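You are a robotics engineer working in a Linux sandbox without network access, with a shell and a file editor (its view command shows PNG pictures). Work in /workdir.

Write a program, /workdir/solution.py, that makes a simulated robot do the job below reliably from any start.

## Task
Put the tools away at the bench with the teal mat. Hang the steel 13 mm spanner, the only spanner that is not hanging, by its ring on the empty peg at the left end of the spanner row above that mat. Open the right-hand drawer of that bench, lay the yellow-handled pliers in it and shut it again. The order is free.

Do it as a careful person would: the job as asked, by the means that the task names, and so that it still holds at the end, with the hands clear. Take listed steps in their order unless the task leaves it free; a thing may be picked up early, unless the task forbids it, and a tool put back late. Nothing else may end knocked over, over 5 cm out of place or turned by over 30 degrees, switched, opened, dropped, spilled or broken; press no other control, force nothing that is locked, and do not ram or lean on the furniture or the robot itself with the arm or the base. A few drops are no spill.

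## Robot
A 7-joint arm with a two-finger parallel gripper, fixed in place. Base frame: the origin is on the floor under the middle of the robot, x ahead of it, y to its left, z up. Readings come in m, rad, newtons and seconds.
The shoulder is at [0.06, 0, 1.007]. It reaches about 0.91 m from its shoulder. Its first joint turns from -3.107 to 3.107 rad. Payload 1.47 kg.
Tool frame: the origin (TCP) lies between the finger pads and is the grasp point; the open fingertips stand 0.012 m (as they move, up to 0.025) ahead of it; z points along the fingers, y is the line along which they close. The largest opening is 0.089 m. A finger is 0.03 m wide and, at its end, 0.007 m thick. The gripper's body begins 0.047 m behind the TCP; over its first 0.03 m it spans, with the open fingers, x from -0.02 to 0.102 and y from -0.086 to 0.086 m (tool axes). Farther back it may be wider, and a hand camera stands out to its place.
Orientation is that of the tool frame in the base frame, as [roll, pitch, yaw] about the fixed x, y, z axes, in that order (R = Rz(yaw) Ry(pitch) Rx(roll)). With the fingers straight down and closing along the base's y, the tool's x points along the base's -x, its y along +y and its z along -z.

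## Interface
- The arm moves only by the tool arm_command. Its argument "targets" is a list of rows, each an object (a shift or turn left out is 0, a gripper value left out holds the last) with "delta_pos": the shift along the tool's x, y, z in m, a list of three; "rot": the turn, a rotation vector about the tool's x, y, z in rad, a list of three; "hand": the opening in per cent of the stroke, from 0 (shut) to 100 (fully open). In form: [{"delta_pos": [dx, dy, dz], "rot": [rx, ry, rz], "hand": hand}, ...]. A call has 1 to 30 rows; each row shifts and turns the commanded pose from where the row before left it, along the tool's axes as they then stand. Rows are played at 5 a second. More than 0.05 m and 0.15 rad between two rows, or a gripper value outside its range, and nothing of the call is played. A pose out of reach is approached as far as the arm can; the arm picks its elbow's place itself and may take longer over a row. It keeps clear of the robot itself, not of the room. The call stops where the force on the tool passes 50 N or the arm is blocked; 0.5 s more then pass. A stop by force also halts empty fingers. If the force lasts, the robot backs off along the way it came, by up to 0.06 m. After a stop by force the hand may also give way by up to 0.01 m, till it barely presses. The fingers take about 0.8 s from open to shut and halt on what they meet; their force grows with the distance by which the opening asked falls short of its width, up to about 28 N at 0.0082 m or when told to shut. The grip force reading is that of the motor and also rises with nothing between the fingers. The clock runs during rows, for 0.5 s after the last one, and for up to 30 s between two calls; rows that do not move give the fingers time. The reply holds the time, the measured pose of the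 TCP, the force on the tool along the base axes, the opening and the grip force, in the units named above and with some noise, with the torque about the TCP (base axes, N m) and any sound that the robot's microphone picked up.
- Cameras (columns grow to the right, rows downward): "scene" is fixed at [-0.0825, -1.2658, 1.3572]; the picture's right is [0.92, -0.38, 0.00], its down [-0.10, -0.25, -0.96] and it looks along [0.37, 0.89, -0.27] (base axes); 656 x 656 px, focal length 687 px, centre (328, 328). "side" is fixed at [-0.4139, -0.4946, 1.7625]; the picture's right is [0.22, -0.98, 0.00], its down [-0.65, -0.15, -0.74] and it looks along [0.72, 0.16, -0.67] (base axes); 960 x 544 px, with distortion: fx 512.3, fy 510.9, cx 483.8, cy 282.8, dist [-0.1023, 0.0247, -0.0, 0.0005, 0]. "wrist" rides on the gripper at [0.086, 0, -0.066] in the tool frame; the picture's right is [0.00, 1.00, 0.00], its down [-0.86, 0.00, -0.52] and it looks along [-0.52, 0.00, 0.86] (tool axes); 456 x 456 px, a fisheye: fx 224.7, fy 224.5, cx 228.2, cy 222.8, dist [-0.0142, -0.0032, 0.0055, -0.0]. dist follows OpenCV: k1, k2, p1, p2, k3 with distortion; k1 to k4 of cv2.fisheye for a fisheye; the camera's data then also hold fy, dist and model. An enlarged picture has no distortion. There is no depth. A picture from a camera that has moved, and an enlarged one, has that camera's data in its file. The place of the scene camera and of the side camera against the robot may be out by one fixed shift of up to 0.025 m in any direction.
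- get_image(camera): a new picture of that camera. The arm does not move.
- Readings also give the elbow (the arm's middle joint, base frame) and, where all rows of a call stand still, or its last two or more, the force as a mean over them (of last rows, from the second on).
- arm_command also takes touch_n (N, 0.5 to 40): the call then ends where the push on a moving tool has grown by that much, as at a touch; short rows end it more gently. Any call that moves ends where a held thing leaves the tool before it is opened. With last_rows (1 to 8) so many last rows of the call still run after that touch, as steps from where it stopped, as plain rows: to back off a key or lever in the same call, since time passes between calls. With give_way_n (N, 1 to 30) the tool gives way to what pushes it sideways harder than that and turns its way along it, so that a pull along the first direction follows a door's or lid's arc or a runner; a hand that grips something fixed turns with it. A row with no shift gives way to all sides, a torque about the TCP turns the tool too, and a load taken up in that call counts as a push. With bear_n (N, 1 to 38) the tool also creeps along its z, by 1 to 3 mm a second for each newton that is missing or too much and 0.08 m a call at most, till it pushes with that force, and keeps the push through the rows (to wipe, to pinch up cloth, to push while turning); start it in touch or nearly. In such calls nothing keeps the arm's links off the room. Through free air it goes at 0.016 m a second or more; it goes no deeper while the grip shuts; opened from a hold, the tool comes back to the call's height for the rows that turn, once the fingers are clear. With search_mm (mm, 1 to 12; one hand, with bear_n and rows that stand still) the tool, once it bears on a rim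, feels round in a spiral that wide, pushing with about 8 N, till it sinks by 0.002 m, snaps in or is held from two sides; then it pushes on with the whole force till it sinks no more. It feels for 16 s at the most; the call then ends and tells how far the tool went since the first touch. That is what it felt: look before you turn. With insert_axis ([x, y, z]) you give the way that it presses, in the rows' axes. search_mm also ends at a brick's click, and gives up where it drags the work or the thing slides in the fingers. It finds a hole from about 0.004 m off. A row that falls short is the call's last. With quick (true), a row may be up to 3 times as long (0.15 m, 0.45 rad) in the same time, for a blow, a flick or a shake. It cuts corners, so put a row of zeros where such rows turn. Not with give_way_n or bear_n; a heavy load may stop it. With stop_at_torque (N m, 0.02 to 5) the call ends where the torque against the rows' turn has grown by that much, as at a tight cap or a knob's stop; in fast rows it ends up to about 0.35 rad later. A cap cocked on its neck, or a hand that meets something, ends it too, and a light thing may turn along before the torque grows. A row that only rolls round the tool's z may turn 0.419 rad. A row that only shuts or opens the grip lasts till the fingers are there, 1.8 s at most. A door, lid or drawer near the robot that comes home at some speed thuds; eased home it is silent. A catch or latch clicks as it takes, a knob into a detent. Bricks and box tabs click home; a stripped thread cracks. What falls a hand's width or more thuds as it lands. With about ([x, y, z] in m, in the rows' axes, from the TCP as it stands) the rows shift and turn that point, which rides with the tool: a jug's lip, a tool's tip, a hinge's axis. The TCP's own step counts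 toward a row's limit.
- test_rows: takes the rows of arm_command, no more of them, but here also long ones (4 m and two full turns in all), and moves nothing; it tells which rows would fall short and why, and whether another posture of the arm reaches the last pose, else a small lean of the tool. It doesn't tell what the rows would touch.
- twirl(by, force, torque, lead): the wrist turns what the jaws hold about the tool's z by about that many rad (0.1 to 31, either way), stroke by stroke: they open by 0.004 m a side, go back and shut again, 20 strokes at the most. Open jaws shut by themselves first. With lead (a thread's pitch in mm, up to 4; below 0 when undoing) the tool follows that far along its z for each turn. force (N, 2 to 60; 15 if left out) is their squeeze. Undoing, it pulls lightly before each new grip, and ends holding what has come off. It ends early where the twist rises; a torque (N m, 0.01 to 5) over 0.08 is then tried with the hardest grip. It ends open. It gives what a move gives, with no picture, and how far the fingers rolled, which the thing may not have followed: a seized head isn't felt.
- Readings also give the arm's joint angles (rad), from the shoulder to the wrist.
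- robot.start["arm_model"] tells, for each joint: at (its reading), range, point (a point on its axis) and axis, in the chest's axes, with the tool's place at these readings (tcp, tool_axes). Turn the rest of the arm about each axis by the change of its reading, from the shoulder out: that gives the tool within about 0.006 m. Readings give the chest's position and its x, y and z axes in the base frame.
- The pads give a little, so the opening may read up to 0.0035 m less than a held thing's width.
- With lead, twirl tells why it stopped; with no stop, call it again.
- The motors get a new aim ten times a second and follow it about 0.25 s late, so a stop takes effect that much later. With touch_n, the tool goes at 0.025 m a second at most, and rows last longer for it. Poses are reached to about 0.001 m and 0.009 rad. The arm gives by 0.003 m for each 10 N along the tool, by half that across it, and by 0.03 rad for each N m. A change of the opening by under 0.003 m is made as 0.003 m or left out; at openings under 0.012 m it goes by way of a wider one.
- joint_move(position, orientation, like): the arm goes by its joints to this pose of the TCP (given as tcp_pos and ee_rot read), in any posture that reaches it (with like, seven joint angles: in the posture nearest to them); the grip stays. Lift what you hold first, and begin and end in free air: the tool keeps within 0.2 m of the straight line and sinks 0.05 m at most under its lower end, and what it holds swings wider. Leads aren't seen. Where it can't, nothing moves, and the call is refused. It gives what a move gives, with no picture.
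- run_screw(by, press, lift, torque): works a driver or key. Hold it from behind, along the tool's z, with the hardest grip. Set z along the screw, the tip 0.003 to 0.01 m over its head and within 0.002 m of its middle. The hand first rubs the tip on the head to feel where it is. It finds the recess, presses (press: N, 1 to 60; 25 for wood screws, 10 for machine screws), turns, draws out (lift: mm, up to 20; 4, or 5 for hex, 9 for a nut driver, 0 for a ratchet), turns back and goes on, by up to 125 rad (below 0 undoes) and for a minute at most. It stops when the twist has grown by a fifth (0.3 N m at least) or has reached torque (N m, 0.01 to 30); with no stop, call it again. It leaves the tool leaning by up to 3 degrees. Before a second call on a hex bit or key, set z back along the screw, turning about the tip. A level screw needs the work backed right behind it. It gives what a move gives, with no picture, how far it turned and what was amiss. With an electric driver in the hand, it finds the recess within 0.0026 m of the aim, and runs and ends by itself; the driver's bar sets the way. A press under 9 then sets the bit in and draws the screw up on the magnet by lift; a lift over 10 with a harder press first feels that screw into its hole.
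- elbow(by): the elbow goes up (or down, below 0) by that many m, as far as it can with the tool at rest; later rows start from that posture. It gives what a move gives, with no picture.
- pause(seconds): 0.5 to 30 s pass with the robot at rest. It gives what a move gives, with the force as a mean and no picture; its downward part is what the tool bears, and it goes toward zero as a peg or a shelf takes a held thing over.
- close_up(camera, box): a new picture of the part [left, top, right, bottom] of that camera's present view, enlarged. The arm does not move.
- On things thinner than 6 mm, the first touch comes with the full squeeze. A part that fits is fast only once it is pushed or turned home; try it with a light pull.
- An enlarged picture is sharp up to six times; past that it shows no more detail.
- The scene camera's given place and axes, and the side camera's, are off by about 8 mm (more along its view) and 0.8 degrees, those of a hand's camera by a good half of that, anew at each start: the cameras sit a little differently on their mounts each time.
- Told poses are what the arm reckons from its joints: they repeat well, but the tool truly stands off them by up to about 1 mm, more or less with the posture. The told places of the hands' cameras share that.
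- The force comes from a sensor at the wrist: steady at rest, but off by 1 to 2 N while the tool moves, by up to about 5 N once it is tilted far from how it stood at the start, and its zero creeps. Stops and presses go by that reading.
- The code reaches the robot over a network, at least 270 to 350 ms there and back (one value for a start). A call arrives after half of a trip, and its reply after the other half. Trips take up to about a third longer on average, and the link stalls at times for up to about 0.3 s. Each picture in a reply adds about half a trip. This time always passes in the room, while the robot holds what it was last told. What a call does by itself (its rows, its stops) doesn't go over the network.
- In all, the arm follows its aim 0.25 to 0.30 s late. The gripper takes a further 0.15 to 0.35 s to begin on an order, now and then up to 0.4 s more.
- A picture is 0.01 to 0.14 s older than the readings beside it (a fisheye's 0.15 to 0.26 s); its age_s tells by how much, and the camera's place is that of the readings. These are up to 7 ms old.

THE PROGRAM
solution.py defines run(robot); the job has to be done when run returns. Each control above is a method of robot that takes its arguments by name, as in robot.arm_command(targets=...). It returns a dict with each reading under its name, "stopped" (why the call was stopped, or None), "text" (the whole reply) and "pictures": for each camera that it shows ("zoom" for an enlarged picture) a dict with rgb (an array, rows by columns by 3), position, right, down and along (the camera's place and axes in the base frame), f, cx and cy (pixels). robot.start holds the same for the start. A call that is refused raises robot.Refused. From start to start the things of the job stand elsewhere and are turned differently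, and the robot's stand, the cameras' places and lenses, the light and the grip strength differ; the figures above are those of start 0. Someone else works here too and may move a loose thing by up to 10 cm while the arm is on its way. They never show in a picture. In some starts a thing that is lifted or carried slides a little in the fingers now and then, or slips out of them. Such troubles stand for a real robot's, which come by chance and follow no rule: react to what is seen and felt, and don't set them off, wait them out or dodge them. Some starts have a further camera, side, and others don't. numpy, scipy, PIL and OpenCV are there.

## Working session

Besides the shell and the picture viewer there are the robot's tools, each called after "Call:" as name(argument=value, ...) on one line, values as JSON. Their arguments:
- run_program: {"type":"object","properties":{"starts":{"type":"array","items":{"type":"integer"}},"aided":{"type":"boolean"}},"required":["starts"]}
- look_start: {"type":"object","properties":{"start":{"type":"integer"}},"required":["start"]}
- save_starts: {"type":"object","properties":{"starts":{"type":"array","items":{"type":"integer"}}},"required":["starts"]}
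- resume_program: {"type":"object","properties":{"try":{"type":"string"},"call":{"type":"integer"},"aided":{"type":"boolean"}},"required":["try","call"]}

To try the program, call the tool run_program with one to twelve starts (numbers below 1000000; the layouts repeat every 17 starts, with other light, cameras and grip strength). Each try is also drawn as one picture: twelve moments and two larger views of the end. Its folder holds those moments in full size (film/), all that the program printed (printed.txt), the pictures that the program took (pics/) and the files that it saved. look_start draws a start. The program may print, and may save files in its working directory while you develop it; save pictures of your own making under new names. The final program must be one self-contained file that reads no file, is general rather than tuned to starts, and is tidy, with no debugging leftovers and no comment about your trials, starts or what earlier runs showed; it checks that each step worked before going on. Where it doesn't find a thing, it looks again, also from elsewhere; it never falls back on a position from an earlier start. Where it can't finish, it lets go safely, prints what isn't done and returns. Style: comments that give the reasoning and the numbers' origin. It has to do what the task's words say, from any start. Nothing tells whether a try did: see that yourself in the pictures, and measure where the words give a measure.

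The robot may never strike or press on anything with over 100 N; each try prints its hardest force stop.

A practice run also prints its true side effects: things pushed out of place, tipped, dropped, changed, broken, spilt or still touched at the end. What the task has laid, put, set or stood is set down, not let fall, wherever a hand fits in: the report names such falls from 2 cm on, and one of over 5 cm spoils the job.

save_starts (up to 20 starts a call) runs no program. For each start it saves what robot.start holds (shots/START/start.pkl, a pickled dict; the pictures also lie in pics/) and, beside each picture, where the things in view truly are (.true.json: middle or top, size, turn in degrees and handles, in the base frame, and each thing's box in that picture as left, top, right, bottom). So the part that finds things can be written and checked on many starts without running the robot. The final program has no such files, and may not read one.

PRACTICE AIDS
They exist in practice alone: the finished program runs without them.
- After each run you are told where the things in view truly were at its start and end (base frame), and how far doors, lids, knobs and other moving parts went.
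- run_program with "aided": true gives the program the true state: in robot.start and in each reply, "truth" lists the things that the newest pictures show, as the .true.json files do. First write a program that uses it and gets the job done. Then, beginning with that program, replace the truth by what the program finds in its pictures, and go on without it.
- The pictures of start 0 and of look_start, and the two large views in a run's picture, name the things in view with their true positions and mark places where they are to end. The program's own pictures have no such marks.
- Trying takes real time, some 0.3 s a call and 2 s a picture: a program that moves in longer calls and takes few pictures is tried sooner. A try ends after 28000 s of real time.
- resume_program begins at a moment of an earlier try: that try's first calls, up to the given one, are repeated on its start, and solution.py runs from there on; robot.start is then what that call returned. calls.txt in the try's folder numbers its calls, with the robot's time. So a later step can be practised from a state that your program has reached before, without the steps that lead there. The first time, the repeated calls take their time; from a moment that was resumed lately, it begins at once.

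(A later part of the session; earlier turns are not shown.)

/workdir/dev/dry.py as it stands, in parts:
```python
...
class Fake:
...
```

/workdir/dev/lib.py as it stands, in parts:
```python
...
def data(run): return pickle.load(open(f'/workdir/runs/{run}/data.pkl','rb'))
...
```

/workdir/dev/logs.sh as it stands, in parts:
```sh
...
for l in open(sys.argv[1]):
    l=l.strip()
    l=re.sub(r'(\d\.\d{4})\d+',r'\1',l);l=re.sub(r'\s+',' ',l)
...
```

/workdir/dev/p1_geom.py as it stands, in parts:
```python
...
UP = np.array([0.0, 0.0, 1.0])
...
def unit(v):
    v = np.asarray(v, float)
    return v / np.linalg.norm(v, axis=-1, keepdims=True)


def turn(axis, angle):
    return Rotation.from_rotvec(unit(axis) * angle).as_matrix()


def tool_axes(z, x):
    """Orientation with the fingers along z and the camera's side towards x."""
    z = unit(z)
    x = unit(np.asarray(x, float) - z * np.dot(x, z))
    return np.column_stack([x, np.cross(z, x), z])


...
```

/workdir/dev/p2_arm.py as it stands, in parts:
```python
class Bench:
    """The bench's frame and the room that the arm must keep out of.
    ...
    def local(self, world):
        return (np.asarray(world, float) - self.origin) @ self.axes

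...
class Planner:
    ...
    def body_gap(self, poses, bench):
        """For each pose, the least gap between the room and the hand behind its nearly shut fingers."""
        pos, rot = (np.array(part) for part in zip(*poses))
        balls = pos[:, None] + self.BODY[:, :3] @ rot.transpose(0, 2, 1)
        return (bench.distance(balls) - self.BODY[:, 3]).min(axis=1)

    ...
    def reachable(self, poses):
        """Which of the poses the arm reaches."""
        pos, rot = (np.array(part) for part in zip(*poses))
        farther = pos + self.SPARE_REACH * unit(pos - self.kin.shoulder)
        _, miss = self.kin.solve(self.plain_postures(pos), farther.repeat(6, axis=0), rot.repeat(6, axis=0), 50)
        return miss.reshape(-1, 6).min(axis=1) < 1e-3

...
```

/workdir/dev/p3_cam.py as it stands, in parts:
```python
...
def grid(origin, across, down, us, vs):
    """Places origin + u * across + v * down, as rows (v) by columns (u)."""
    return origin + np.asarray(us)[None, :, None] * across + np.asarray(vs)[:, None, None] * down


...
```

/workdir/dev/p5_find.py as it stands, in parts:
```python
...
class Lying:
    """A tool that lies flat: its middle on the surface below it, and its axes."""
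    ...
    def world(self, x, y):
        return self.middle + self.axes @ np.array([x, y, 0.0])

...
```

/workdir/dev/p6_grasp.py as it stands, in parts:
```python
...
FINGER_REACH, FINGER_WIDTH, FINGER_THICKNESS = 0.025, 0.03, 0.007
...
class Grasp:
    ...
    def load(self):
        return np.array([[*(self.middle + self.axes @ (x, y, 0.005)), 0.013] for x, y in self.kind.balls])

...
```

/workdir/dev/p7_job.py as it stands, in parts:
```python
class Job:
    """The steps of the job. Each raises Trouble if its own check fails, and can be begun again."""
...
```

Call:
run_program(starts=[1,2,5,12,15,16], aided=true)

```text
start 1: the program ran to its end; ended at 715 s after 411 calls; force stops 0; side effects: spannermm was dropped, not set down; picture: runs/018_start1/film.png
truly, at the start (base frame, m): spanner middle [0.356, 0.527, 0.937], turned 102.0 degrees; first spanner peg top [0.354, 0.748, 1.31], turned 0.0 degrees; tool bench right drawer middle [0.53, 0.486, 0.803], slid to 0.0 (shut 0.0, open 0.306); pliers middle [0.487, 0.568, 0.938], turned -53.0 degrees
truly, at the end (base frame, m): spanner middle [0.354, 0.75, 1.219], turned -151.0 degrees; first spanner peg top [0.354, 0.748, 1.31], turned 0.0 degrees; tool bench right drawer middle [0.53, 0.486, 0.803], slid to 0.0 (shut 0.0, open 0.306); pliers middle [0.487, 0.568, 0.938], turned -53.0 degrees; spanner middle [0.401, 0.75, 1.223], turned 88.0 degrees; spanner middle [0.455, 0.75, 1.227], turned -180.0 degrees; screwdriver middle [0.28, 0.748, 1.099], turned -159.0 degrees; spanner middle [0.505, 0.751, 1.231], turned -75.0 degrees; long-nose pliers middle [0.455, 0.751, 1.062], turned 0.0 degrees; craft mat middle [0.41, 0.562, 0.931], turned 0.0 degrees; screwdriver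 middle [0.241, 0.748, 1.118], turned -161.0 degrees; tape measure middle [0.356, 0.752, 1.028], turned 0.0 degrees; spanner middle [0.553, 0.751, 1.239], turned -99.0 degrees; screwdriver middle [0.205, 0.748, 1.105], turned -57.0 degrees; spanner middle [0.606, 0.751, 1.243], turned -4.0 degrees; hex key set middle [0.617, 0.748, 1.059], turned 0.0 degrees
truly, parts that move: tool bench right drawer slides from 0 (shut) to 306 (open) mm: 0 at the start, 0 to 0 on the way, 0 at the end; tool bench left drawer slides from 0 (shut) to 306 (open) mm: 0 at the start, 0 to 0 on the way, 0 at the end; microscope power button slides from 0 (shut) to 3 (open) mm: -0 at the start, -0 to -0 on the way, -0 at the end; grey organiser front clip turns from 0 (shut) to 70 (open) degrees: 0 at the start, 0 to 0 on the way, 0 at the end; tyre inflator pressure dial turns from 0 (shut) to 120 (open) degrees: 0 at the start, 0 to 0 on the way, 0 at the end; tyre inflator start button slides from 0 (shut) to 3 (open) mm: -0 at the start, -0 to -0 on the way, -0 at the end; power board power switch turns from -7 (shut) to 7 (open) degrees: 7 at the start, 7 to 7 on the way, 7 at the end
stow spanner: dropped at (-0.11, -0.04, 20)
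stow spanner: the way up to the peg ended early (stopped in row 4: the held thing left the tool; the commanded pose is now the measured one)
stow spanner: dropped at (-0.04, -0.02, 18)
stow spanner: dropped at (-0.022, -0.001, 15)
result: None

start 2: the program ran to its end; ended at 427 s after 289 calls; force stops 0; side effects: none; picture: runs/018_start2/film.png
truly, at the start (base frame, m): spanner middle [0.292, 0.582, 0.937], turned -31.0 degrees; first spanner peg top [0.304, 0.798, 1.31], turned 0.0 degrees; tool bench right drawer middle [0.48, 0.536, 0.803], slid to 0.0 (shut 0.0, open 0.306); pliers middle [0.512, 0.581, 0.938], turned -6.0 degrees
truly, at the end (base frame, m): spanner middle [0.241, 0.766, 0.944], turned 160.0 degrees; first spanner peg top [0.304, 0.798, 1.31], turned 0.0 degrees; tool bench right drawer middle [0.48, 0.536, 0.803], slid to 0.0 (shut 0.0, open 0.306); pliers middle [0.512, 0.581, 0.938], turned -6.0 degrees; craft mat middle [0.36, 0.612, 0.931], turned 0.0 degrees; tape measure middle [0.307, 0.796, 1.028], turned 0.0 degrees; long-nose pliers middle [0.405, 0.801, 1.062], turned 0.0 degrees; screwdriver middle [0.229, 0.798, 1.103], turned -8.0 degrees; tweezers middle [0.329, 0.79, 0.933], turned 1.0 degrees; spanner middle [0.351, 0.8, 1.223], turned 88.0 degrees; multimeter middle [0.05, 0.6, 0.956], turned 8.0 degrees; spanner middle [0.405, 0.8, 1.227], turned -180.0 degrees; spanner middle [0.455, 0.801, 1.231], turned -75.0 degrees; screwdriver middle [0.19, 0.798, 1.118], turned -146.0 degrees; hex key set middle [0.567, 0.798, 1.059], turned 0.0 degrees; pocket work light middle [0.689, 0.632, 0.954], turned -8.0 degrees
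truly, parts that move: tool bench right drawer slides from 0 (shut) to 306 (open) mm: 0 at the start, 0 to 0 on the way, 0 at the end; tool bench left drawer slides from 0 (shut) to 306 (open) mm: 0 at the start, 0 to 0 on the way, 0 at the end; microscope power button slides from 0 (shut) to 3 (open) mm: -0 at the start, -0 to -0 on the way, -0 at the end
stow spanner: dropped at (-0.009, 0.0025, 20)
stow spanner: the spanner lay out of reach
stow spanner: the spanner lay out of reach
stow spanner: the spanner lay out of reach
stow spanner: the spanner lay out of reach
stow spanner: the spanner lay out of reach
result: the spanner lay out of reach

start 5: the program ran to its end; ended at 493 s after 319 calls; force stops 0; side effects: none; picture: runs/018_start5/film.png
truly, at the start (base frame, m): spanner middle [0.317, 0.626, 0.937], turned -137.0 degrees; first spanner peg top [0.304, 0.848, 1.31], turned 0.0 degrees; tool bench right drawer middle [0.48, 0.586, 0.803], slid to 0.0 (shut 0.0, open 0.306); pliers middle [0.46, 0.677, 0.938], turned 101.0 degrees
truly, at the end (base frame, m): spanner middle [0.265, 0.606, 0.945], turned 90.0 degrees; first spanner peg top [0.304, 0.848, 1.31], turned 0.0 degrees; tool bench right drawer middle [0.48, 0.586, 0.803], slid to 0.0 (shut 0.0, open 0.306); pliers middle [0.46, 0.677, 0.938], turned 101.0 degrees; craft mat middle [0.36, 0.662, 0.931], turned 0.0 degrees; long-nose pliers middle [0.405, 0.851, 1.062], turned 0.0 degrees; tape measure middle [0.305, 0.848, 1.028], turned -1.0 degrees; tweezers middle [0.329, 0.84, 0.933], turned 1.0 degrees; screwdriver middle [0.23, 0.848, 1.099], turned -159.0 degrees; spanner middle [0.351, 0.85, 1.223], turned 88.0 degrees; multimeter middle [0.05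, 0.65, 0.956], turned 8.0 degrees; spanner middle [0.405, 0.85, 1.227], turned -180.0 degrees; spanner middle [0.455, 0.851, 1.231], turned -75.0 degrees; screwdriver middle [0.191, 0.848, 1.118], turned -161.0 degrees; hex key set middle [0.567, 0.848, 1.059], turned 0.0 degrees; pocket work light middle [0.689, 0.682, 0.954], turned -8.0 degrees
truly, parts that move: tool bench right drawer slides from 0 (shut) to 306 (open) mm: 0 at the start, 0 to 0 on the way, 0 at the end; tool bench left drawer slides from 0 (shut) to 306 (open) mm: 0 at the start, 0 to 0 on the way, 0 at the end; grey organiser front clip turns from 0 (shut) to 70 (open) degrees: 0 at the start, 0 to 0 on the way, 0 at the end
stow spanner: dropped at (-0.06, -0.04, 20)
stow spanner: no clear way to the next pose was found
stow spanner: no clear way to the next pose was found
stow spanner: no clear way to the next pose was found
stow spanner: no clear way to the next pose was found
stow spanner: no clear way to the next pose was found
result: no clear way to the next pose was found

start 12: the program ran to its end; ended at 532 s after 294 calls; force stops 0; side effects: spannermm was dropped, not set down; picture: runs/018_start12/film.png
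truly, at the start (base frame, m): spanner middle [-0.015, 0.639, 0.937], turned -57.0 degrees; first spanner peg top [0.054, 0.848, 1.31], turned 0.0 degrees; tool bench right drawer middle [0.23, 0.586, 0.803], slid to 0.0 (shut 0.0, open 0.306); pliers middle [0.204, 0.639, 0.938], turned 22.0 degrees
truly, at the end (base frame, m): spanner middle [0.055, 0.841, 1.219], turned 109.0 degrees; first spanner peg top [0.054, 0.848, 1.31], turned 0.0 degrees; tool bench right drawer middle [0.23, 0.586, 0.803], slid to 0.0 (shut 0.0, open 0.306); pliers middle [0.204, 0.639, 0.938], turned 22.0 degrees; spanner middle [0.101, 0.85, 1.223], turned 88.0 degrees; spanner middle [0.155, 0.85, 1.227], turned -180.0 degrees; spanner middle [0.205, 0.851, 1.231], turned -75.0 degrees; screwdriver middle [-0.02, 0.848, 1.099], turned -159.0 degrees; long-nose pliers middle [0.155, 0.851, 1.062], turned 0.0 degrees; craft mat middle [0.11, 0.662, 0.931], turned 0.0 degrees; screwdriver middle [-0.059, 0.848, 1.118], turned -161.0 degrees; tape measure middle [0.056, 0.851, 1.028], turned 0.0 degrees; spanner middle [0.253, 0.851, 1.239], turned -99.0 degrees; screwdriver middle [-0.095, 0.848, 1.105], turned -57.0 degrees; spanner middle [0.306, 0.851, 1.243], turned -4.0 degrees; hex key set middle [0.317, 0.848, 1.059], turned 0.0 degrees
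truly, parts that move: tool bench right drawer slides from 0 (shut) to 306 (open) mm: 0 at the start, 0 to 0 on the way, 0 at the end; microscope power button slides from 0 (shut) to 3 (open) mm: -0 at the start, -0 to -0 on the way, -0 at the end; tool bench left drawer slides from 0 (shut) to 306 (open) mm: 0 at the start, 0 to 0 on the way, 0 at the end
stow spanner: dropped at (-0.11, -0.04, 20)
stow spanner: dropped at (-0.06, -0.04, 20)
stow spanner: dropped at (-0.004, 0.0007, 20)
result: None

start 15: the program ran to its end; ended at 921 s after 590 calls; force stops 0; side effects: none; picture: runs/018_start15/film.png
truly, at the start (base frame, m): spanner middle [0.263, 0.588, 0.937], turned 55.0 degrees; first spanner peg top [0.304, 0.798, 1.31], turned 0.0 degrees; tool bench right drawer middle [0.48, 0.536, 0.803], slid to 0.0 (shut 0.0, open 0.306); pliers middle [0.442, 0.626, 0.938], turned 28.0 degrees
truly, at the end (base frame, m): spanner middle [0.259, 0.751, 0.935], turned 146.0 degrees; first spanner peg top [0.304, 0.798, 1.31], turned 0.0 degrees; tool bench right drawer middle [0.48, 0.536, 0.803], slid to 0.0 (shut 0.0, open 0.306); pliers middle [0.456, 0.627, 0.938], turned 28.0 degrees; multimeter middle [0.05, 0.6, 0.956], turned 8.0 degrees; screwdriver middle [0.155, 0.798, 1.105], turned -57.0 degrees; screwdriver middle [0.076, 0.798, 1.109], turned 66.0 degrees; screwdriver middle [0.118, 0.798, 1.119], turned -159.0 degrees; screwdriver middle [0.191, 0.798, 1.118], turned -161.0 degrees; potted plastic grass middle [-0.065, 0.715, 1.005], turned 0.0 degrees; screwdriver middle [0.036, 0.798, 1.096], turned 66.0 degrees; screwdriver middle [0.23, 0.798, 1.105], turned -23.0 degrees; screw tray middle [-0.075, 0.575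, 0.941], turned 0.0 degrees; tape measure middle [0.307, 0.797, 1.028], turned 0.0 degrees; plastic tray liner middle [-0.075, 0.53, 0.931], turned 2.0 degrees; craft mat middle [0.374, 0.613, 0.931], turned 0.0 degrees
truly, parts that move: tool bench right drawer slides from 0 (shut) to 306 (open) mm: 0 at the start, 0 to 0 on the way, 0 at the end; tool bench left drawer slides from 0 (shut) to 306 (open) mm: 0 at the start, 0 to 0 on the way, 0 at the end; tyre inflator pressure dial turns from 0 (shut) to 120 (open) degrees: 0 at the start, 0 to 0 on the way, 0 at the end; power board power switch turns from -7 (shut) to 7 (open) degrees: 7 at the start, 7 to 7 on the way, 7 at the end; microscope power button slides from 0 (shut) to 3 (open) mm: -0 at the start, -0 to -0 on the way, -0 at the end
stow spanner: dropped at (-0.022, -0.001, 15)
stow spanner: the spanner could not be picked up
stow spanner: the spanner could not be picked up
stow spanner: the spanner could not be picked up
stow spanner: the spanner could not be picked up
stow spanner: the spanner could not be picked up
result: the spanner could not be picked up

start 16: the program ran to its end; ended at 450 s after 281 calls; force stops 0; side effects: spannermm was dropped, not set down; picture: runs/018_start16/film.png
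truly, at the start (base frame, m): spanner middle [0.54, 0.18, 0.937], turned -123.0 degrees; first spanner peg top [0.744, 0.314, 1.31], turned -45.0 degrees; tool bench right drawer middle [0.683, 0.004, 0.803], slid to 0.0 (shut 0.0, open 0.306); pliers middle [0.697, 0.032, 0.938], turned -120.0 degrees
truly, at the end (base frame, m): spanner middle [0.746, 0.316, 1.219], turned -152.0 degrees; first spanner peg top [0.744, 0.314, 1.31], turned -45.0 degrees; tool bench right drawer middle [0.683, 0.004, 0.803], slid to 0.0 (shut 0.0, open 0.306); pliers middle [0.697, 0.032, 0.938], turned -120.0 degrees; spanner middle [0.779, 0.282, 1.223], turned 43.0 degrees; spanner middle [0.817, 0.245, 1.227], turned 135.0 degrees; screwdriver middle [0.692, 0.366, 1.099], turned 156.0 degrees; spanner middle [0.853, 0.209, 1.231], turned -120.0 degrees; long-nose pliers middle [0.817, 0.245, 1.062], turned -45.0 degrees; craft mat middle [0.652, 0.143, 0.931], turned -45.0 degrees; screwdriver middle [0.664, 0.394, 1.118], turned 154.0 degrees; tape measure middle [0.748, 0.316, 1.028], turned -45.0 degrees; spanner middle [0.887, 0.175, 1.239], turned -144.0 degrees; screwdriver middle [0.638, 0.42, 1.105], turned -102.0 degrees; spanner middle [0.925, 0.138, 1.243], turned -49.0 degrees; hex key set middle [0.93, 0.128, 1.059], turned -45.0 degrees
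truly, parts that move: tool bench right drawer slides from 0 (shut) to 306 (open) mm: 0 at the start, 0 to 0 on the way, 0 at the end; tool bench left drawer slides from 0 (shut) to 306 (open) mm: 0 at the start, 0 to 0 on the way, 0 at the end; grey organiser front clip turns from 0 (shut) to 70 (open) degrees: 0 at the start, 0 to 0 on the way, 0 at the end
stow spanner: dropped at (-0.11, -0.04, 20)
stow spanner: dropped at (-0.022, -0.001, 15)
stow spanner: no clear way to the next pose was found
stow spanner: dropped at (0.002, -0.003, 20)
result: None
```

```bash
cd /workdir && sh dev/logs.sh 018 | cut -c1-2600
```

```text
== 018_start1
fit 112.4042 402; tip [0.1594 0.0563 0.3846]; ms(-0.035 0.055 12|0.79); spanner grasp (-0.015, 0, 0) (0, 0); ms(-0.035 0.055 12|0.79); ms(-0.036 0.054 12|0.74); touched 0.0007; lifted 0.0121 ; joined 0; r(0.8166, 1.0000) 0.35; moved [-0.002 -0.0004 0.0003]; r(0.7809, 1.0000) 0.33; moved [-0. -0.0001 0.0001]; glint 0.2582 [0. 0. 0.0002]; stow spanner: dropped at (-0.11, -0.04, 20); leaning 0.8307 0.7738 [-0.03 0.0537] [12.4077 2.5699]; leaning gripped (-0.04, 0, 0) (0, 0) 0.0463 0.0121 [ 0.13 -0.39 0.31]; laid [-0.1 0.1096 0.025 ] 0.0015 ; tip [0.1597 0.0562 0.3847]; ms(-0.040 0.110 1|0.64); spanner grasp (-0.015, 0, 0) (0, 0); ms(-0.040 0.110 0|0.79); ms(-0.053 0.015 357|0.50); spanner grasp (-0.015, 0, 0) (0, 0); ms(-0.053 0.015 359|0.79); ms(-0.053 0.014 -1|0.72); touched 0.0009; lifted 0.0121 ; joined 0; lost at [-0.0554 0.056 0.118 ]; stow spanner: the way up to the peg ended early (stopped in row 4: the held thing left the tool; the commanded pose is now the measured one); leaning 0.6787 0.1340 [-0.0543 0.2901] [5.9998 0.7893]; tip [0.159 0.057 0.385]; ms(-0.038 0.058 0|0.78); spanner grasp (-0.015, 0, 0) (0, 0); ms(-0.038 0.057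 0|0.80); ms(-0.039 0.057 0|0.73); touched 0.0010; lifted 0.0121 ; joined 0; r(0.8184, 1.0000) 0.31; moved [-0.0008 -0.0001 0.0003]; r(0.7876, 1.0000) 0.34; moved [-0.0001 -0.0002 -0.0002]; glint 0.2138 [-0. -0.0007 0.0003]; stow spanner: dropped at (-0.04, -0.02, 18); leaning 0.8850 0.7293 [0.0803 0.0687] [52.8967 4.284 ]; leaning gripped (-0.04, 0, 0) (0, 0) 0.0439 0.0121 [-0.13 -0.5 0.06]; laid [-0.1 0.1096 0.025 ] 0.0026 ; tip [0.1593 0.0562 0.3847]; ms(-0.052 0.110 1|0.60); spanner grasp (-0.015, 0, 0) (0, 0); ms(-0.053 0.110 -0|0.80); ms(-0.053 0.110 0|0.73); touched 0.0009; lifted 0.0121 ; joined 0; r(0.8263, 0.9500) 0.30; moved [-0.0051 -0.0002 0.0038]; r(0.7935, 1.0000) 0.28; moved [ 0.0002 -0.0002 -0. ]; glint 0.2028 [0. 0. 0.0007]; stow spanner: dropped at (-0.022, -0.001, 15); leaning 0.8632 0.4302 [0.0915 0.0584] [57.3764 18.3877]; leaning gripped (-0.04, 0, 0) (0, 0) 0.0493 0.004 [-0.18 -0.34 -0.02]; laid [-0.1 0.1095 0.025 ] 0.0111 ; laid [-0.1 0.1095 0.025 ] 0.0082 ; laid [-0.1 0.1095 0.025 ] 0.0080 ; tip [0.1593 0.0562 0.3849]; ms(-0.049 0.094 1|0.65); spanner grasp (-0.015, 0, 0) (0, 0); ms(-0.050 0.094 0|0.80); ms(-0.051 0.094 0|0.75); touched 0.0006; lifted 0.0121 ; joined 0; r(0.8252, 1.0000) 0.28; moved [-0.0008 -0.0003 0.0004]; r(0.7769, 1.0000) 0.30; moved [-0.0001 -0.0002 -0.0004]; glint 0.2076 [ 0. 0.0003 -0.0001]; threaded 4 ; lowered 0.0061; result: None
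== 018_start12
fit 61.8001 383; tip [0.1592 0.0563 0.384 ]; ms(-0.023 0.125 213|0.79); spanner grasp (-0.015, 0, 0) (0, 0); ms(-0.022 0.126 213|0.81); ms(0.060 0.073 207|0.40); ms(0.060 0.071 206|0.70); spanner grasp (0, 0, 180) (15, 0); ms(0.059 0.070 206|0.82); ms(0.058 0.070 206|0.69); touched 2.3033e-05; lifted 0.012 0; laid [-0.0497 0.0675 0.028 ] 0.0012 ; ms(-0.050 0.067 206|0.80); spanner grasp (-0.015, 0, 0) (0, 0); ms(-0.051 0.069 206|0.81); ms(-0.051 0.069 206|0.78); touched 0.0001; lifted 0.012 0; joined 0; r(0.8328, 1.0000) 0.45; moved [-0.0012 0.0001 -0.0003]; r(0.7994, 1.0000) 0.43; moved [-0. -0.0001 -0.0002]; glint 0.2571 [-0. 0.0005 0.0006]; stow spanner: dropped at (-0.11, -0.04, 20); leaning 0.8189 0.7654 [-0.0356 0.0557] [11.2269 0.5647]; leaning gripped (-0.04, 0, 0) (0, 0) 0.0490 0.012 [-0.09 0.13 -0.07]; laid [-0.1 0.0556 0.025 ] 0.0027 ; tip [0.1595 0.0562 0.3841]; ms(-0.038 0.055 0|0.79); spanner grasp (-0.015, 0, 0) (0, 0); ms(-0.037 0.055 -0|0.81); ms(-0.038 0.055 -0|0.77); touched -0.0002; lifted 0.012 0; joined 1; r(0.8249, 1.0000) 0.46; moved [-0.0004 0.0003 -0.0009]; r(0.8048, 1.0000) 0.45; moved [-0. -0.0002 0.0001]; glint 0.2107 [0. 0.0007 0.0006]; stow spanner: dropped at (-0.06, -0.04, 20); leaning 0.9310 0.6618 [0.0705 0.0552] [52.3847 2.0885]; leaning gripped (-0.04, 0, 0) (0, 0) 0.0520 0.012 [ 0.52 0.1 -0.27]; laid [-0.1 0.0557 0.025 ] 0.0001 ; tip [0.1593 0.0563 0.3841]; ms(-0.058 0.056 1|0.78); spanner grasp (-0.015, 0, 0) (0, 0); ms(-0.057 0.056 0|0.81); ms(-0.058 0.056 0|0.77); touched -4.6534e-05; lifted 0.012 0; joined 0; r(0.8296, 1.0000) 0.46; moved [-0.0012 0.0004 -0.0008]; r(0.8020, 1.0000) 0.46; moved [ 0.0002 -0.0001 -0.0002]; glint 0.2064 [-0. 0.0004 0.0007]; stow spanner: dropped at (-0.004, 0.0007, 20); result: None
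== 018_start15
fit 80.3472 399; tip [0.1596 0.0564 0.384 ]; ms(-0.025 0.097 325|0.77); spanner grasp (-0.015, 0, 0) (0, 0); ms(-0.025 0.097 325|0.80); ms(-0.026 0.097 325|0.62); touched 0.0010; lifted 0.012 0; joined 0; r(0.8127, 1.0000) 0.37; moved [-0.0021 -0.0003 -0. ]; r(0.7902, 1.0000) 0.27; moved [0.0002 0.0001 0.0006]; glint 0.1962 [0. 0.0001 0.001 ]; stow spanner: dropped at (-0.022, -0.001, 15); leaning 0.6546 0.2312 [-0.0249 0.2745] [ 51.0157 -72.2911]; tip [0.1594 0.0564 0.3841]; ms(0.056 0.213 180|0.62); spanner grasp (-0.015, 0, 0) (-5, -3); ms(0.054 0.217 180|0.67); ms(0.018 0.218 180|0.51); spanner grasp (-0.015, 0, 0) (0, -3); ms(0.053 0.218 180|0.63); spanner grasp (-0.015, 0, 0) (-5, -3); ms(0.053 0.218 180|0.65); ms(0.016 0.218 180|0.54); spanner grasp (-0.015, 0, 0) (0, -3); ms(0.053 0.218 180|0.64); spanner grasp (-0.015, 0, 0) (-5, -3); ms(0.054 0.218 180|0.64); ms(0.017 0.218 180|0.54); spanner grasp (-0.015, 0, 0) (0, -3); ms(0.053 0.218 180|0.64); spanner grasp (-0.015, 0, 0) (-5, -3); ms(0.053 0.218 180|0.64); ms(0.018 0.218 180|0.52); spanner grasp (-0.015, 0, 0) (0, -3); ms(0.053 0.218 180|0.64); stow spanner: the spanner could not be picked up; leaning 0.6883 0.2703 [0.1776 0.1654] [83.5784 99.933 ]; tip [0.1594 0.0565 0.384 ]; ms(0.056 0.213 180|0.63); spanner grasp (-0.015, 0, 0) (-5, -3); ms(0.055 0.217 180|0.66); ms(0.019 0.218 180|0.51); spanner grasp (-0.015, 0, 0) (0, -3); ms(0.053 0.218 180|0.64); spanner grasp (-0.015, 0, 0) (-5, -3); ms(0.054 0.218 180|0.64); ms(0.019 0.218 180|0.54); spanner grasp (-0.015, 0, 0) (0, -3); ms(0.053 0.218 180|0.64); spanner grasp (-0.015, 0, 0) (-5, -3); ms(0.053 0.218 180|0.64); ms(0.017 0.218 180|0.53); spanner grasp (-0.015, 0, 0) (0, -3); ms(0.054 0.217 180|0.67); spanner grasp (-0.015, 0, 0) (-5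, -3); ms(0.053 0.218 180|0.64); ms(0.017 0.218 180|0.55); spanner grasp (-0.015, 0, 0) (0, -3); ms(0.054 0.218 180|0.63); stow spanner: the spanner could not be picked up; leaning 0.6862 0.2428 [0.1775 0.1547] [74.4234 76.6667]; tip [0.1594 0.0567 0.3841]; ms(0.056 0.213 180|0.64); spanner grasp (-0.015, 0, 0) (-5, -3); ms(0.054 0.217 180|0.67); ms(0.018 0.218 180|0.54); spanner grasp (-0.015, 0, 0) (0, -3); ms(0.053 0.218 180|0.64); spanner grasp (-0.015, 0, 0) (-5, -3); ms(0.054 0.218 180|0.64); ms(0.018 0.218 180|0.54); spanner grasp (-0.015, 0, 0) (0, -3); ms(0.054 0.217 180|0.67); spanner grasp (-0.015, 0, 0) (-5, -3); ms(0.055 0.218 180|0.64); ms(0.019 0.218 180|0.54); spanner grasp (-0.015, 0, 0) (0, -3); ms(0.054 0.217 180|0.67); spanner grasp (-0.015, 0, 0) (-5, -3); ms(0.053 0.217 180|0.67); m
== 018_start16
fit 105.3860 400; tip [0.1602 0.0557 0.385 ]; ms(-0.053 0.106 192|0.72); spanner grasp (-0.015, 0, 0) (0, 0); ms(-0.052 0.107 192|0.80); ms(-0.053 0.107 192|0.75); touched 0.0008; lifted 0.0119 ; joined 0; r(0.8195, 1.0000) 0.32; moved [ 0.0007 -0.0005 0.0018]; r(0.7810, 1.0000) 0.34; moved [-0.0004 -0.0003 -0.0002]; glint 0.2637 [-0. -0.0008 -0.0002]; stow spanner: dropped at (-0.11, -0.04, 20); leaning 0.8297 0.7841 [-0.0279 0.0536] [12.4353 1.6892]; leaning gripped (-0.04, 0, 0) (0, 0) 0.0441 0.0119 [-0.54 0.48 -0.04]; laid [-0.1 0.1071 0.025 ] 0.0013 ; tip [0.159 0.0561 0.3858]; ms(-0.042 0.108 1|0.67); spanner grasp (-0.015, 0, 0) (0, 0); ms(-0.042 0.108 0|0.81); ms(-0.044 0.108 0|0.76); touched 0.0014; lifted 0.0119 ; joined 0; r(0.8240, 1.0000) 0.34; moved [-0.003 -0.0006 0. ]; r(0.7999, 1.0000) 0.37; moved [ 0.0004 -0.0002 -0.0001]; glint 0.2288 [ 0. -0.001 -0.0005]; stow spanner: dropped at (-0.022, -0.001, 15); leaning 0.9016 0.6050 [0.103 0.0533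] [63.5649 0.3265]; leaning gripped (-0.04, 0, 0) (0, 0) 0.0496 0.0037 [-0.93 1.01 0.53]; stow spanner: no clear way to the next pose was found; laid [-0.1 0.1072 0.025 ] 0.0025 ; leaning 0.6893 0.2658 [-0.0776 0.2553] [ 6.0248 11.2942]; tip [0.1601 0.0558 0.3845]; ms(-0.056 0.084 4|0.75); spanner grasp (-0.015, 0, 0) (0, 0); ms(-0.057 0.084 3|0.81); ms(-0.057 0.084 3|0.77); touched 0.0007; lifted 0.0119 ; joined 0; r(0.8168, 1.0000) 0.39; moved [-0.001 -0.0007 0.0008]; r(0.7752, 1.0000) 0.31; moved [-0.0001 -0. 0.0005]; glint 0.2101 [0. 0.0004 0.0007]; stow spanner: dropped at (0.002, -0.003, 20); result: None
== 018_start2
fit 85.7308 399; tip [0.1593 0.0568 0.3842]; ms(-0.031 0.069 239|0.79); spanner grasp (-0.015, 0, 0) (0, 0); ms(-0.029 0.069 239|0.80); ms(-0.029 0.069 239|0.75); touched 0.0011; lifted 0.012 0; joined 0; r(0.8178, 1.0000) 0.30; moved [-0.0004 -0.0008 0.0013]; r(0.7882, 1.0000) 0.26; moved [0.0001 0.0001 0.0001]; glint 0.2461 [0. 0.0002 0.0004]; stow spanner: dropped at (-0.009, 0.0025, 20); leaning 0.6927 0.2326 [0.1861 0.2052] [ 83.7032 -47.2329]; tip [0.1597 0.0567 0.3841]; ms(0.159 0.128 252|0.48); stow spanner: the spanner lay out of reach; leaning 0.7017 0.2357 [0.1866 0.2015] [ 85.7006 -49.2367]; tip [0.1606 0.0562 0.382 ]; ms(0.159 0.128 253|0.47); stow spanner: the spanner lay out of reach; leaning 0.7092 0.2310 [0.1881 0.2032] [ 85.3949 -51.3352]; tip [0.1601 0.0565 0.3838]; ms(0.161 0.130 252|0.47); stow spanner: the spanner lay out of reach; leaning 0.6968 0.2073 [-0.0503 0.2683] [ 53.1471 -95.6789]; tip [0.1605 0.0561 0.382 ]; ms(0.159 0.128 252|0.48); stow spanner: the spanner lay out of reach; leaning 0.7026 0.2394 [0.1848 0.203 ] [ 84.5207 -44.9826]; tip [0.1594 0.0564 0.3843]; ms(0.160 0.126 252|0.47); stow spanner: the spanner lay out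 of reach; result: the spanner lay out of reach
== 018_start5Traceback (most recent call last):
  File "<stdin>", line 6, in <module>
ValueError: could not convert string to float: 'on'
```

```bash
cd /workdir && sed -i "s/l=l.strip()/l=l.strip().replace('spanner on its edge','edge')/" dev/logs.sh && sh dev/logs.sh 018 | grep -A1 start5 | cut -c1-2000; sh dev/logs.sh 018 | grep -A1 start15 | tail -1 | cut -c2600-6000
```

```text
== 018_start5
fit 71.6181 401; tip [0.1602 0.056 0.3841]; ms(-0.036 0.044 133|0.81); spanner grasp (-0.015, 0, 0) (0, -3); ms(-0.036 0.043 132|0.80); ms(-0.035 0.043 133|0.72); touched 0.0003; lifted 0.012 0; joined 0; r(0.8138, 1.0000) 0.41; moved [-0.0007 0.0007 -0.0014]; r(0.7970, 1.0000) 0.38; moved [0.0002 0.0002 0.0001]; glint 0.2403 [ 0. -0.0004 0.0005]; stow spanner: dropped at (-0.06, -0.04, 20); leaning 0.9281 0.5705 [0.0702 0.0494] [54.624 3.2608]; leaning gripped (-0.04, 0, 0) (0, 0) 0.0586 0.0039 [ 0.07 -0.2 -0.04]; laid [-0.1 0.0956 0.025 ] 0.0038 ; laid [-0.1 0.0956 0.025 ] 0.0036 ; laid [-0.1 0.0956 0.025 ] 0.0036 ; tip [0.1602 0.0558 0.3841]; ms(-0.045 0.100 181|0.34); me(-0.042 0.096 359|0.45); stow spanner: no clear way to the next pose was found; leaning 0.6439 0.1622 [0.182 0.0516] [45.7976 85.9904]; tip [0.161 0.0557 0.384 ]; ms(-0.014 0.266 188|0.34); me(-0.041 0.096 179|0.46); stow spanner: no clear way to the next pose was found; leaning 0.6500 0.2264 [-0.0194 0.2712] [ 52.7892 -78.4416]; tip [0.1601 0.0555 0.384 ]; ms(-0.004 0.269 8|0.37); me(-0.051 0.096 179|0.51); stow spanner: no clear way to the next pose was found; leaning 0.6702 0.3960 [-0.0568 0.2649] [-5.2123 13.0712]; tip [0.1606 0.0559 0.384 ]; ms(-0.043 0.100 181|0.34); me(-0.040 0.096 359|0.47); stow spanner: no clear way to the next pose was found; leaning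 0.6535 0.2225 [-0.0501 0.2655] [10.4847 1.4571]; tip [0.1606 0.0558 0.3842]; ms(-0.044 0.100 181|0.34); me(-0.040 0.096 359|0.46); stow spanner: no clear way to the next pose was found; result: no clear way to the next pose was found
ms(0.018 0.218 180|0.55); spanner grasp (-0.015, 0, 0) (0, -3); ms(0.054 0.217 180|0.67); stow spanner: the spanner could not be picked up; leaning 0.6888 0.2434 [0.1771 0.155 ] [74.5989 75.9588]; tip [0.1596 0.0565 0.3841]; ms(0.054 0.213 180|0.63); spanner grasp (-0.015, 0, 0) (-5, -3); ms(0.055 0.217 180|0.67); ms(0.018 0.218 180|0.54); spanner grasp (-0.015, 0, 0) (0, -3); ms(0.053 0.218 180|0.64); spanner grasp (-0.015, 0, 0) (-5, -3); ms(0.054 0.218 180|0.64); ms(0.018 0.218 180|0.51); spanner grasp (-0.015, 0, 0) (0, -3); ms(0.053 0.218 180|0.64); spanner grasp (-0.015, 0, 0) (-5, -3); ms(0.055 0.218 180|0.64); ms(0.018 0.218 180|0.54); spanner grasp (-0.015, 0, 0) (0, -3); ms(0.053 0.218 180|0.62); spanner grasp (-0.015, 0, 0) (-5, -3); ms(0.055 0.218 180|0.64); ms(0.018 0.218 180|0.54); spanner grasp (-0.015, 0, 0) (0, -3); ms(0.053 0.218 180|0.63); stow spanner: the spanner could not be picked up; leaning 0.6837 0.2452 [0.1776 0.1543] [74.1446 76.4797]; tip [0.1597 0.0564 0.384 ]; ms(0.054 0.213 180|0.64); spanner grasp (-0.015, 0, 0) (-5, -3); ms(0.054 0.217 180|0.67); ms(0.019 0.218 180|0.55); spanner grasp (-0.015, 0, 0) (0, -3); ms(0.053 0.218 180|0.64); spanner grasp (-0.015, 0, 0) (-5, -3); ms(0.053 0.218 180|0.64); ms(0.017 0.218 180|0.52); spanner grasp (-0.015, 0, 0) (0, -3); ms(0.053 0.217 180|0.67); spanner grasp (-0.015, 0, 0) (-5, -3); ms(0.054 0.218 180|0.68); ms(0.017 0.218 180|0.54); spanner grasp (-0.015, 0, 0) (0, -3); ms(0.053 0.218 180|0.64); spanner grasp (-0.015, 0, 0) (-5, -3); ms(0.054 0.218 180|0.64); ms(0.018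 0.218 180|0.55); spanner grasp (-0.015, 0, 0) (0, -3); ms(0.053 0.218 180|0.64); stow spanner: the spanner could not be picked up; result: the spanner could not be picked up
```

View /workdir/runs/018_start2/film.png

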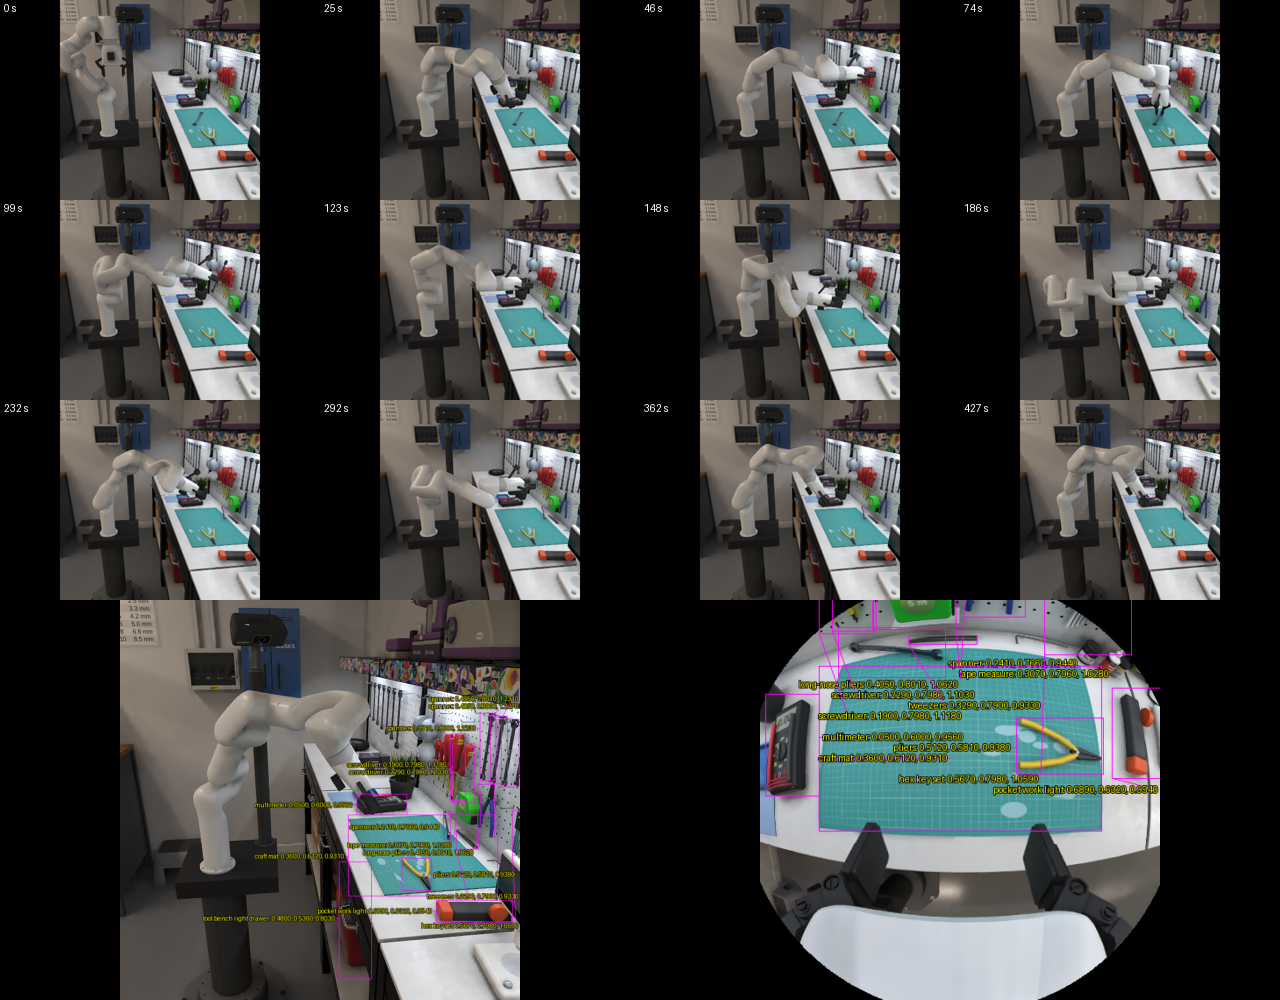

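```bash
cd /workdir && grep -H "left the tool" runs/0{06,07,08,09,10,17,18}_*/calls.txt | cut -c1-220 | head -40; grep -H "lost at\|slipped" runs/0*/log.txt | cut -c1-200; grep -H "ring moved" runs/0{07,08,09,10}*/log.txt | awk '{gsub(/[\[\]]/," "); if (($3<0?-$3:$3)>0.004 || ($5<0?-$5:$5)>0.004) print}' | cut -c1-160
```

```text
runs/009_start23/log.txt:lost at world [0.352  0.5085 1.0192] [ 0.0017  0.0019 -1.    ]
runs/009_start24/log.txt:lost at world [0.3064 0.5542 1.016 ] [-0.0007 -0.0121 -0.9999]
runs/010_start35/log.txt:lost at [-0.0545  0.0551  0.1431]
runs/017_start1/log.txt:lost at world [0.3208 0.5534 1.012 ] [-0.3304  0.5328 -0.7791]
runs/018_start1/log.txt:lost at [-0.0554  0.056   0.118 ]
runs/008_start21/log.txt:ring moved  -0.0015  0.0005  0.0068   -0.069   0.      0.9976 
runs/009_start29/log.txt:ring moved  -0.0017  0.0015  0.0052   -0.0526  0.      0.9986 
runs/010_start29/log.txt:ring moved  -0.0012  0.0019  0.0052   -0.0523 -0.      0.9986 
```

```bash
cd /workdir && ls runs/018_start5/pics | tail -12; ls runs/018_start15/pics | sed -n '40,70p'; head -5 runs/018_start5/calls.txt | cut -c1-200
```

```text
347_zoom.json
347_zoom.png
351_wrist.json
351_wrist.png
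352_zoom.json
352_zoom.png
355_wrist.json
355_wrist.png
356_zoom.json
356_zoom.png
362_wrist.json
362_wrist.png
076_zoom.png
080_wrist.json
080_wrist.png
081_zoom.json
081_zoom.png
093_wrist.json
093_wrist.png
097_wrist.json
097_wrist.png
100_wrist.json
100_wrist.png
104_wrist.json
104_wrist.png
111_wrist.json
111_wrist.png
116_wrist.json
116_wrist.png
120_wrist.json
120_wrist.png
123_wrist.json
123_wrist.png
124_zoom.json
124_zoom.png
128_wrist.json
128_wrist.png
129_zoom.json
129_zoom.png
132_wrist.json
132_wrist.png
133_zoom.json
133_zoom.png
1 1.2 s pause
2 3.2 s joint_move
3 5.0 s joint_move
4 6.3 s pause
5 6.6 s get_image
```

```bash
cd /workdir && for r in 007 008 009 010; do sh dev/logs.sh $r | awk '/^==/{n=$2;next}{s=$0; out=""; k=split(s,a,"; "); for(i=1;i<=k;i++) if (a[i] ~ /:|lost/ || a[i] ~ /lifted 0.00[0-5]/ || a[i] ~/lifted [0-9.]*e|lifted 0.0 /) out=out " | " substr(a[i],1,90); print n out}' | cut -c1-420; done
```

```text
007_start18 | lowered stopped in row 11: the force on the tool changed by as much as was asked | shut stopped in row 13: the force on the tool changed by as much as was asked
007_start19 | lowered stopped in row 8: the force on the tool changed by as much as was asked | shut stopped in row 13: the force on the tool changed by as much as was asked
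007_start20 | lowered stopped in row 11: the force on the tool changed by as much as was asked | shut stopped in row 14: the force on the tool changed by as much as was asked
007_start22 | lowered stopped in row 10: the force on the tool changed by as much as was asked
007_start25 | lowered stopped in row 10: the force on the tool changed by as much as was asked
007_start26
008_start21 | stow spanner: a move by the joints ended early (left) | Done: the spanner hangs on its peg and the pliers lie in the shut drawer.
008_start22 | stow spanner: a move by the joints ended early (left) | stow spanner: the spanner could not be picked up | stow spanner: the spanner could not be picked up | stow spanner: the spanner could not be picked up | Not done: hanging the spanner, since the spanner could not be picked up.
008_start25 | Done: the spanner hangs on its peg and the pliers lie in the shut drawer.
008_start26 | stow spanner: a move by the joints ended early (left) | stow spanner: no spanner could be seen | stow spanner: no spanner could be seen | stow spanner: no spanner could be seen | stow pliers: a move by the joints ended early (left) | lifted 0.0 [-0 | Not done: hanging the spanner, since no spanner could be seen.
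008_start27 | Done: the spanner hangs on its peg and the pliers lie in the shut drawer.
008_start29 | stow spanner: the spanner was not seen on the peg | stow spanner: no spanner could be seen | stow spanner: no spanner could be seen | stow spanner: no spanner could be seen | Not done: hanging the spanner, since no spanner could be seen.
009_start22 | lifted 0.0 [-0 | Done: the spanner hangs on its peg and the pliers lie in the shut drawer.
009_start23 | lifted 0.0 [-0 | lifted 0.0 [0. | lifted 0.0 [-0 | lifted 0.0 [ 0 | lifted 0.0 [-0 | lost at world [0.352 0.5085 1.0192] [ 0.0017 0.0019 -1. ] | stow spanner: a move by the joints ended early (left) | Done: the spanner hangs on its peg and the pliers lie in the shut drawer.
009_start24 | lifted 0.0 [-0 | lost at world [0.3064 0.5542 1.016 ] [-0.0007 -0.0121 -0.9999] | stow spanner: a move by the joints ended early (left) | Done: the spanner hangs on its peg and the pliers lie in the shut drawer.
009_start26 | Done: the spanner hangs on its peg and the pliers lie in the shut drawer.
009_start28 | Done: the spanner hangs on its peg and the pliers lie in the shut drawer.
009_start29 | stow pliers: no pliers could be seen | stow pliers: no pliers could be seen | stow pliers: no pliers could be seen | stow pliers: the pliers could not be picked up | stow pliers: the pliers could not be picked up | stow pliers: the pliers could not be picked up | Not done: laying the pliers in the drawer, since the pliers could not be picked up.
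009_start30 | Done: the spanner hangs on its peg and the pliers lie in the shut drawer.
009_start31 | Done: the spanner hangs on its peg and the pliers lie in the shut drawer.
010_start29 | Done: the spanner hangs on its peg and the pliers lie in the shut drawer.
010_start32 | Done: the spanner hangs on its peg and the pliers lie in the shut drawer.
010_start33 | Done: the spanner hangs on its peg and the pliers lie in the shut drawer.
010_start34 | lifted 0.0 0.1 | stow spanner: a move through free air ended early (stopped in row 4: the held thing left t | stow spanner: no spanner could be seen | stow spanner: no spanner could be seen | stow spanner: no spanner could be seen | stow spanner: no spanner could be seen | stow spanner: no spanner could be seen | Not done: hanging the spanner, since no spanner could be seen.
010_start35 | lost at [-0.0545 0.0551 0.1431] | stow spanner: the way up to the peg ended early (stopped in row 6: the held thing left the | Done: the spanner hangs on its peg and the pliers lie in the shut drawer.
010_start36 | lifted 0.0 0.0 | lifted 0.0 0.0 | lifted 0.0 0.1 | lifted 0.0 0.0 | Done: the spanner hangs on its peg and the pliers lie in the shut drawer.
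```

```bash
cd /workdir/dev && cat > t28.py <<'E'
from dry import *
import dry
for s,run,pl,goalsf in ((2,'018_start2',(0.159,0.128,252),None),(5,'018_start5',(-0.042,0.096,359),1)):
    st=pickle.load(open(f'/workdir/shots/{s}/start.pkl','rb'));r=Fake(st);job=r.job=Job(r);d=data(run);B=job.bench=Bench(*d['bench'][:2])
    lying=Lying(B.world([pl[0],pl[1],0]),B.yaw+np.radians(pl[2]));kind=Spanner;arm=job.arm;bench=B
    goals=B.world([(-0.06,y,0) for y in (0.04,0.13)]) if not goalsf else [lying.world(0,y) for y in (-.05,.05)]
    span = np.arange(-0.12, 0.12, 0.004)
    for goal in goals:
        inward=unit(goal-lying.middle)
        spots = grid(np.zeros(3), inward, np.cross(UP, inward), span, span).reshape(-1, 3)
        free, ahead = (kind.outline(((spots + by * inward) @ lying.axes)[:, :2]) for by in (0, 0.024))
        for lean in (0,10,25,40,55,65):
            rot = tool_axes(-UP, -inward) @ turn([0, 1, 0], np.radians(lean))
            S=spots[(free > 0.012) & (np.abs(ahead) < 0.002)]
            poses=[(lying.middle + spot - rot @ (-FINGER_WIDTH / 2, 0, FINGER_REACH),rot) for spot in S]
            re=arm.planner.reachable(poses);g=arm.planner.body_gap(poses,B)
            print(s,B.local(goal),lean,len(S),re.sum(),g.max().round(3),(re&(g>0.005)).sum(),B.local(lying.middle+S).min(0)[0].round(3))
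E
python3 t28.py
```

```text
2 [-0.06  0.04  0.  ] 0 60 0 -0.125 0 0.158
2 [-0.06  0.04  0.  ] 10 60 0 -0.106 0 0.158
2 [-0.06  0.04  0.  ] 25 60 0 -0.072 0 0.158
2 [-0.06  0.04  0.  ] 40 60 50 -0.038 0 0.158
2 [-0.06  0.04  0.  ] 55 60 60 -0.006 0 0.158
2 [-0.06  0.04  0.  ] 65 60 60 0.011 13 0.158
2 [-0.06  0.13  0.  ] 0 73 0 -0.132 0 0.158
2 [-0.06  0.13  0.  ] 10 73 0 -0.112 0 0.158
2 [-0.06  0.13  0.  ] 25 73 0 -0.077 0 0.158
2 [-0.06  0.13  0.  ] 40 73 73 -0.04 0 0.158
2 [-0.06  0.13  0.  ] 55 73 73 -0.005 0 0.158
2 [-0.06  0.13  0.  ] 65 73 73 0.011 24 0.158
5 [-0.0429  0.046   0.    ] 0 102 73 0.037 73 -0.137
5 [-0.0429  0.046   0.    ] 10 102 66 0.053 66 -0.137
5 [-0.0429  0.046   0.    ] 25 102 55 0.051 55 -0.137
5 [-0.0429  0.046   0.    ] 40 102 43 0.043 43 -0.137
5 [-0.0429  0.046   0.    ] 55 102 30 0.029 30 -0.137
5 [-0.0429  0.046   0.    ] 65 102 22 0.011 22 -0.137
5 [-0.0411  0.146   0.    ] 0 102 61 0.052 61 -0.139
5 [-0.0411  0.146   0.    ] 10 102 70 0.053 70 -0.139
5 [-0.0411  0.146   0.    ] 25 102 80 0.051 80 -0.139
5 [-0.0411  0.146   0.    ] 40 102 87 0.043 87 -0.139
5 [-0.0411  0.146   0.    ] 55 102 92 0.029 88 -0.139
5 [-0.0411  0.146   0.    ] 65 102 95 -0.001 0 -0.139
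```

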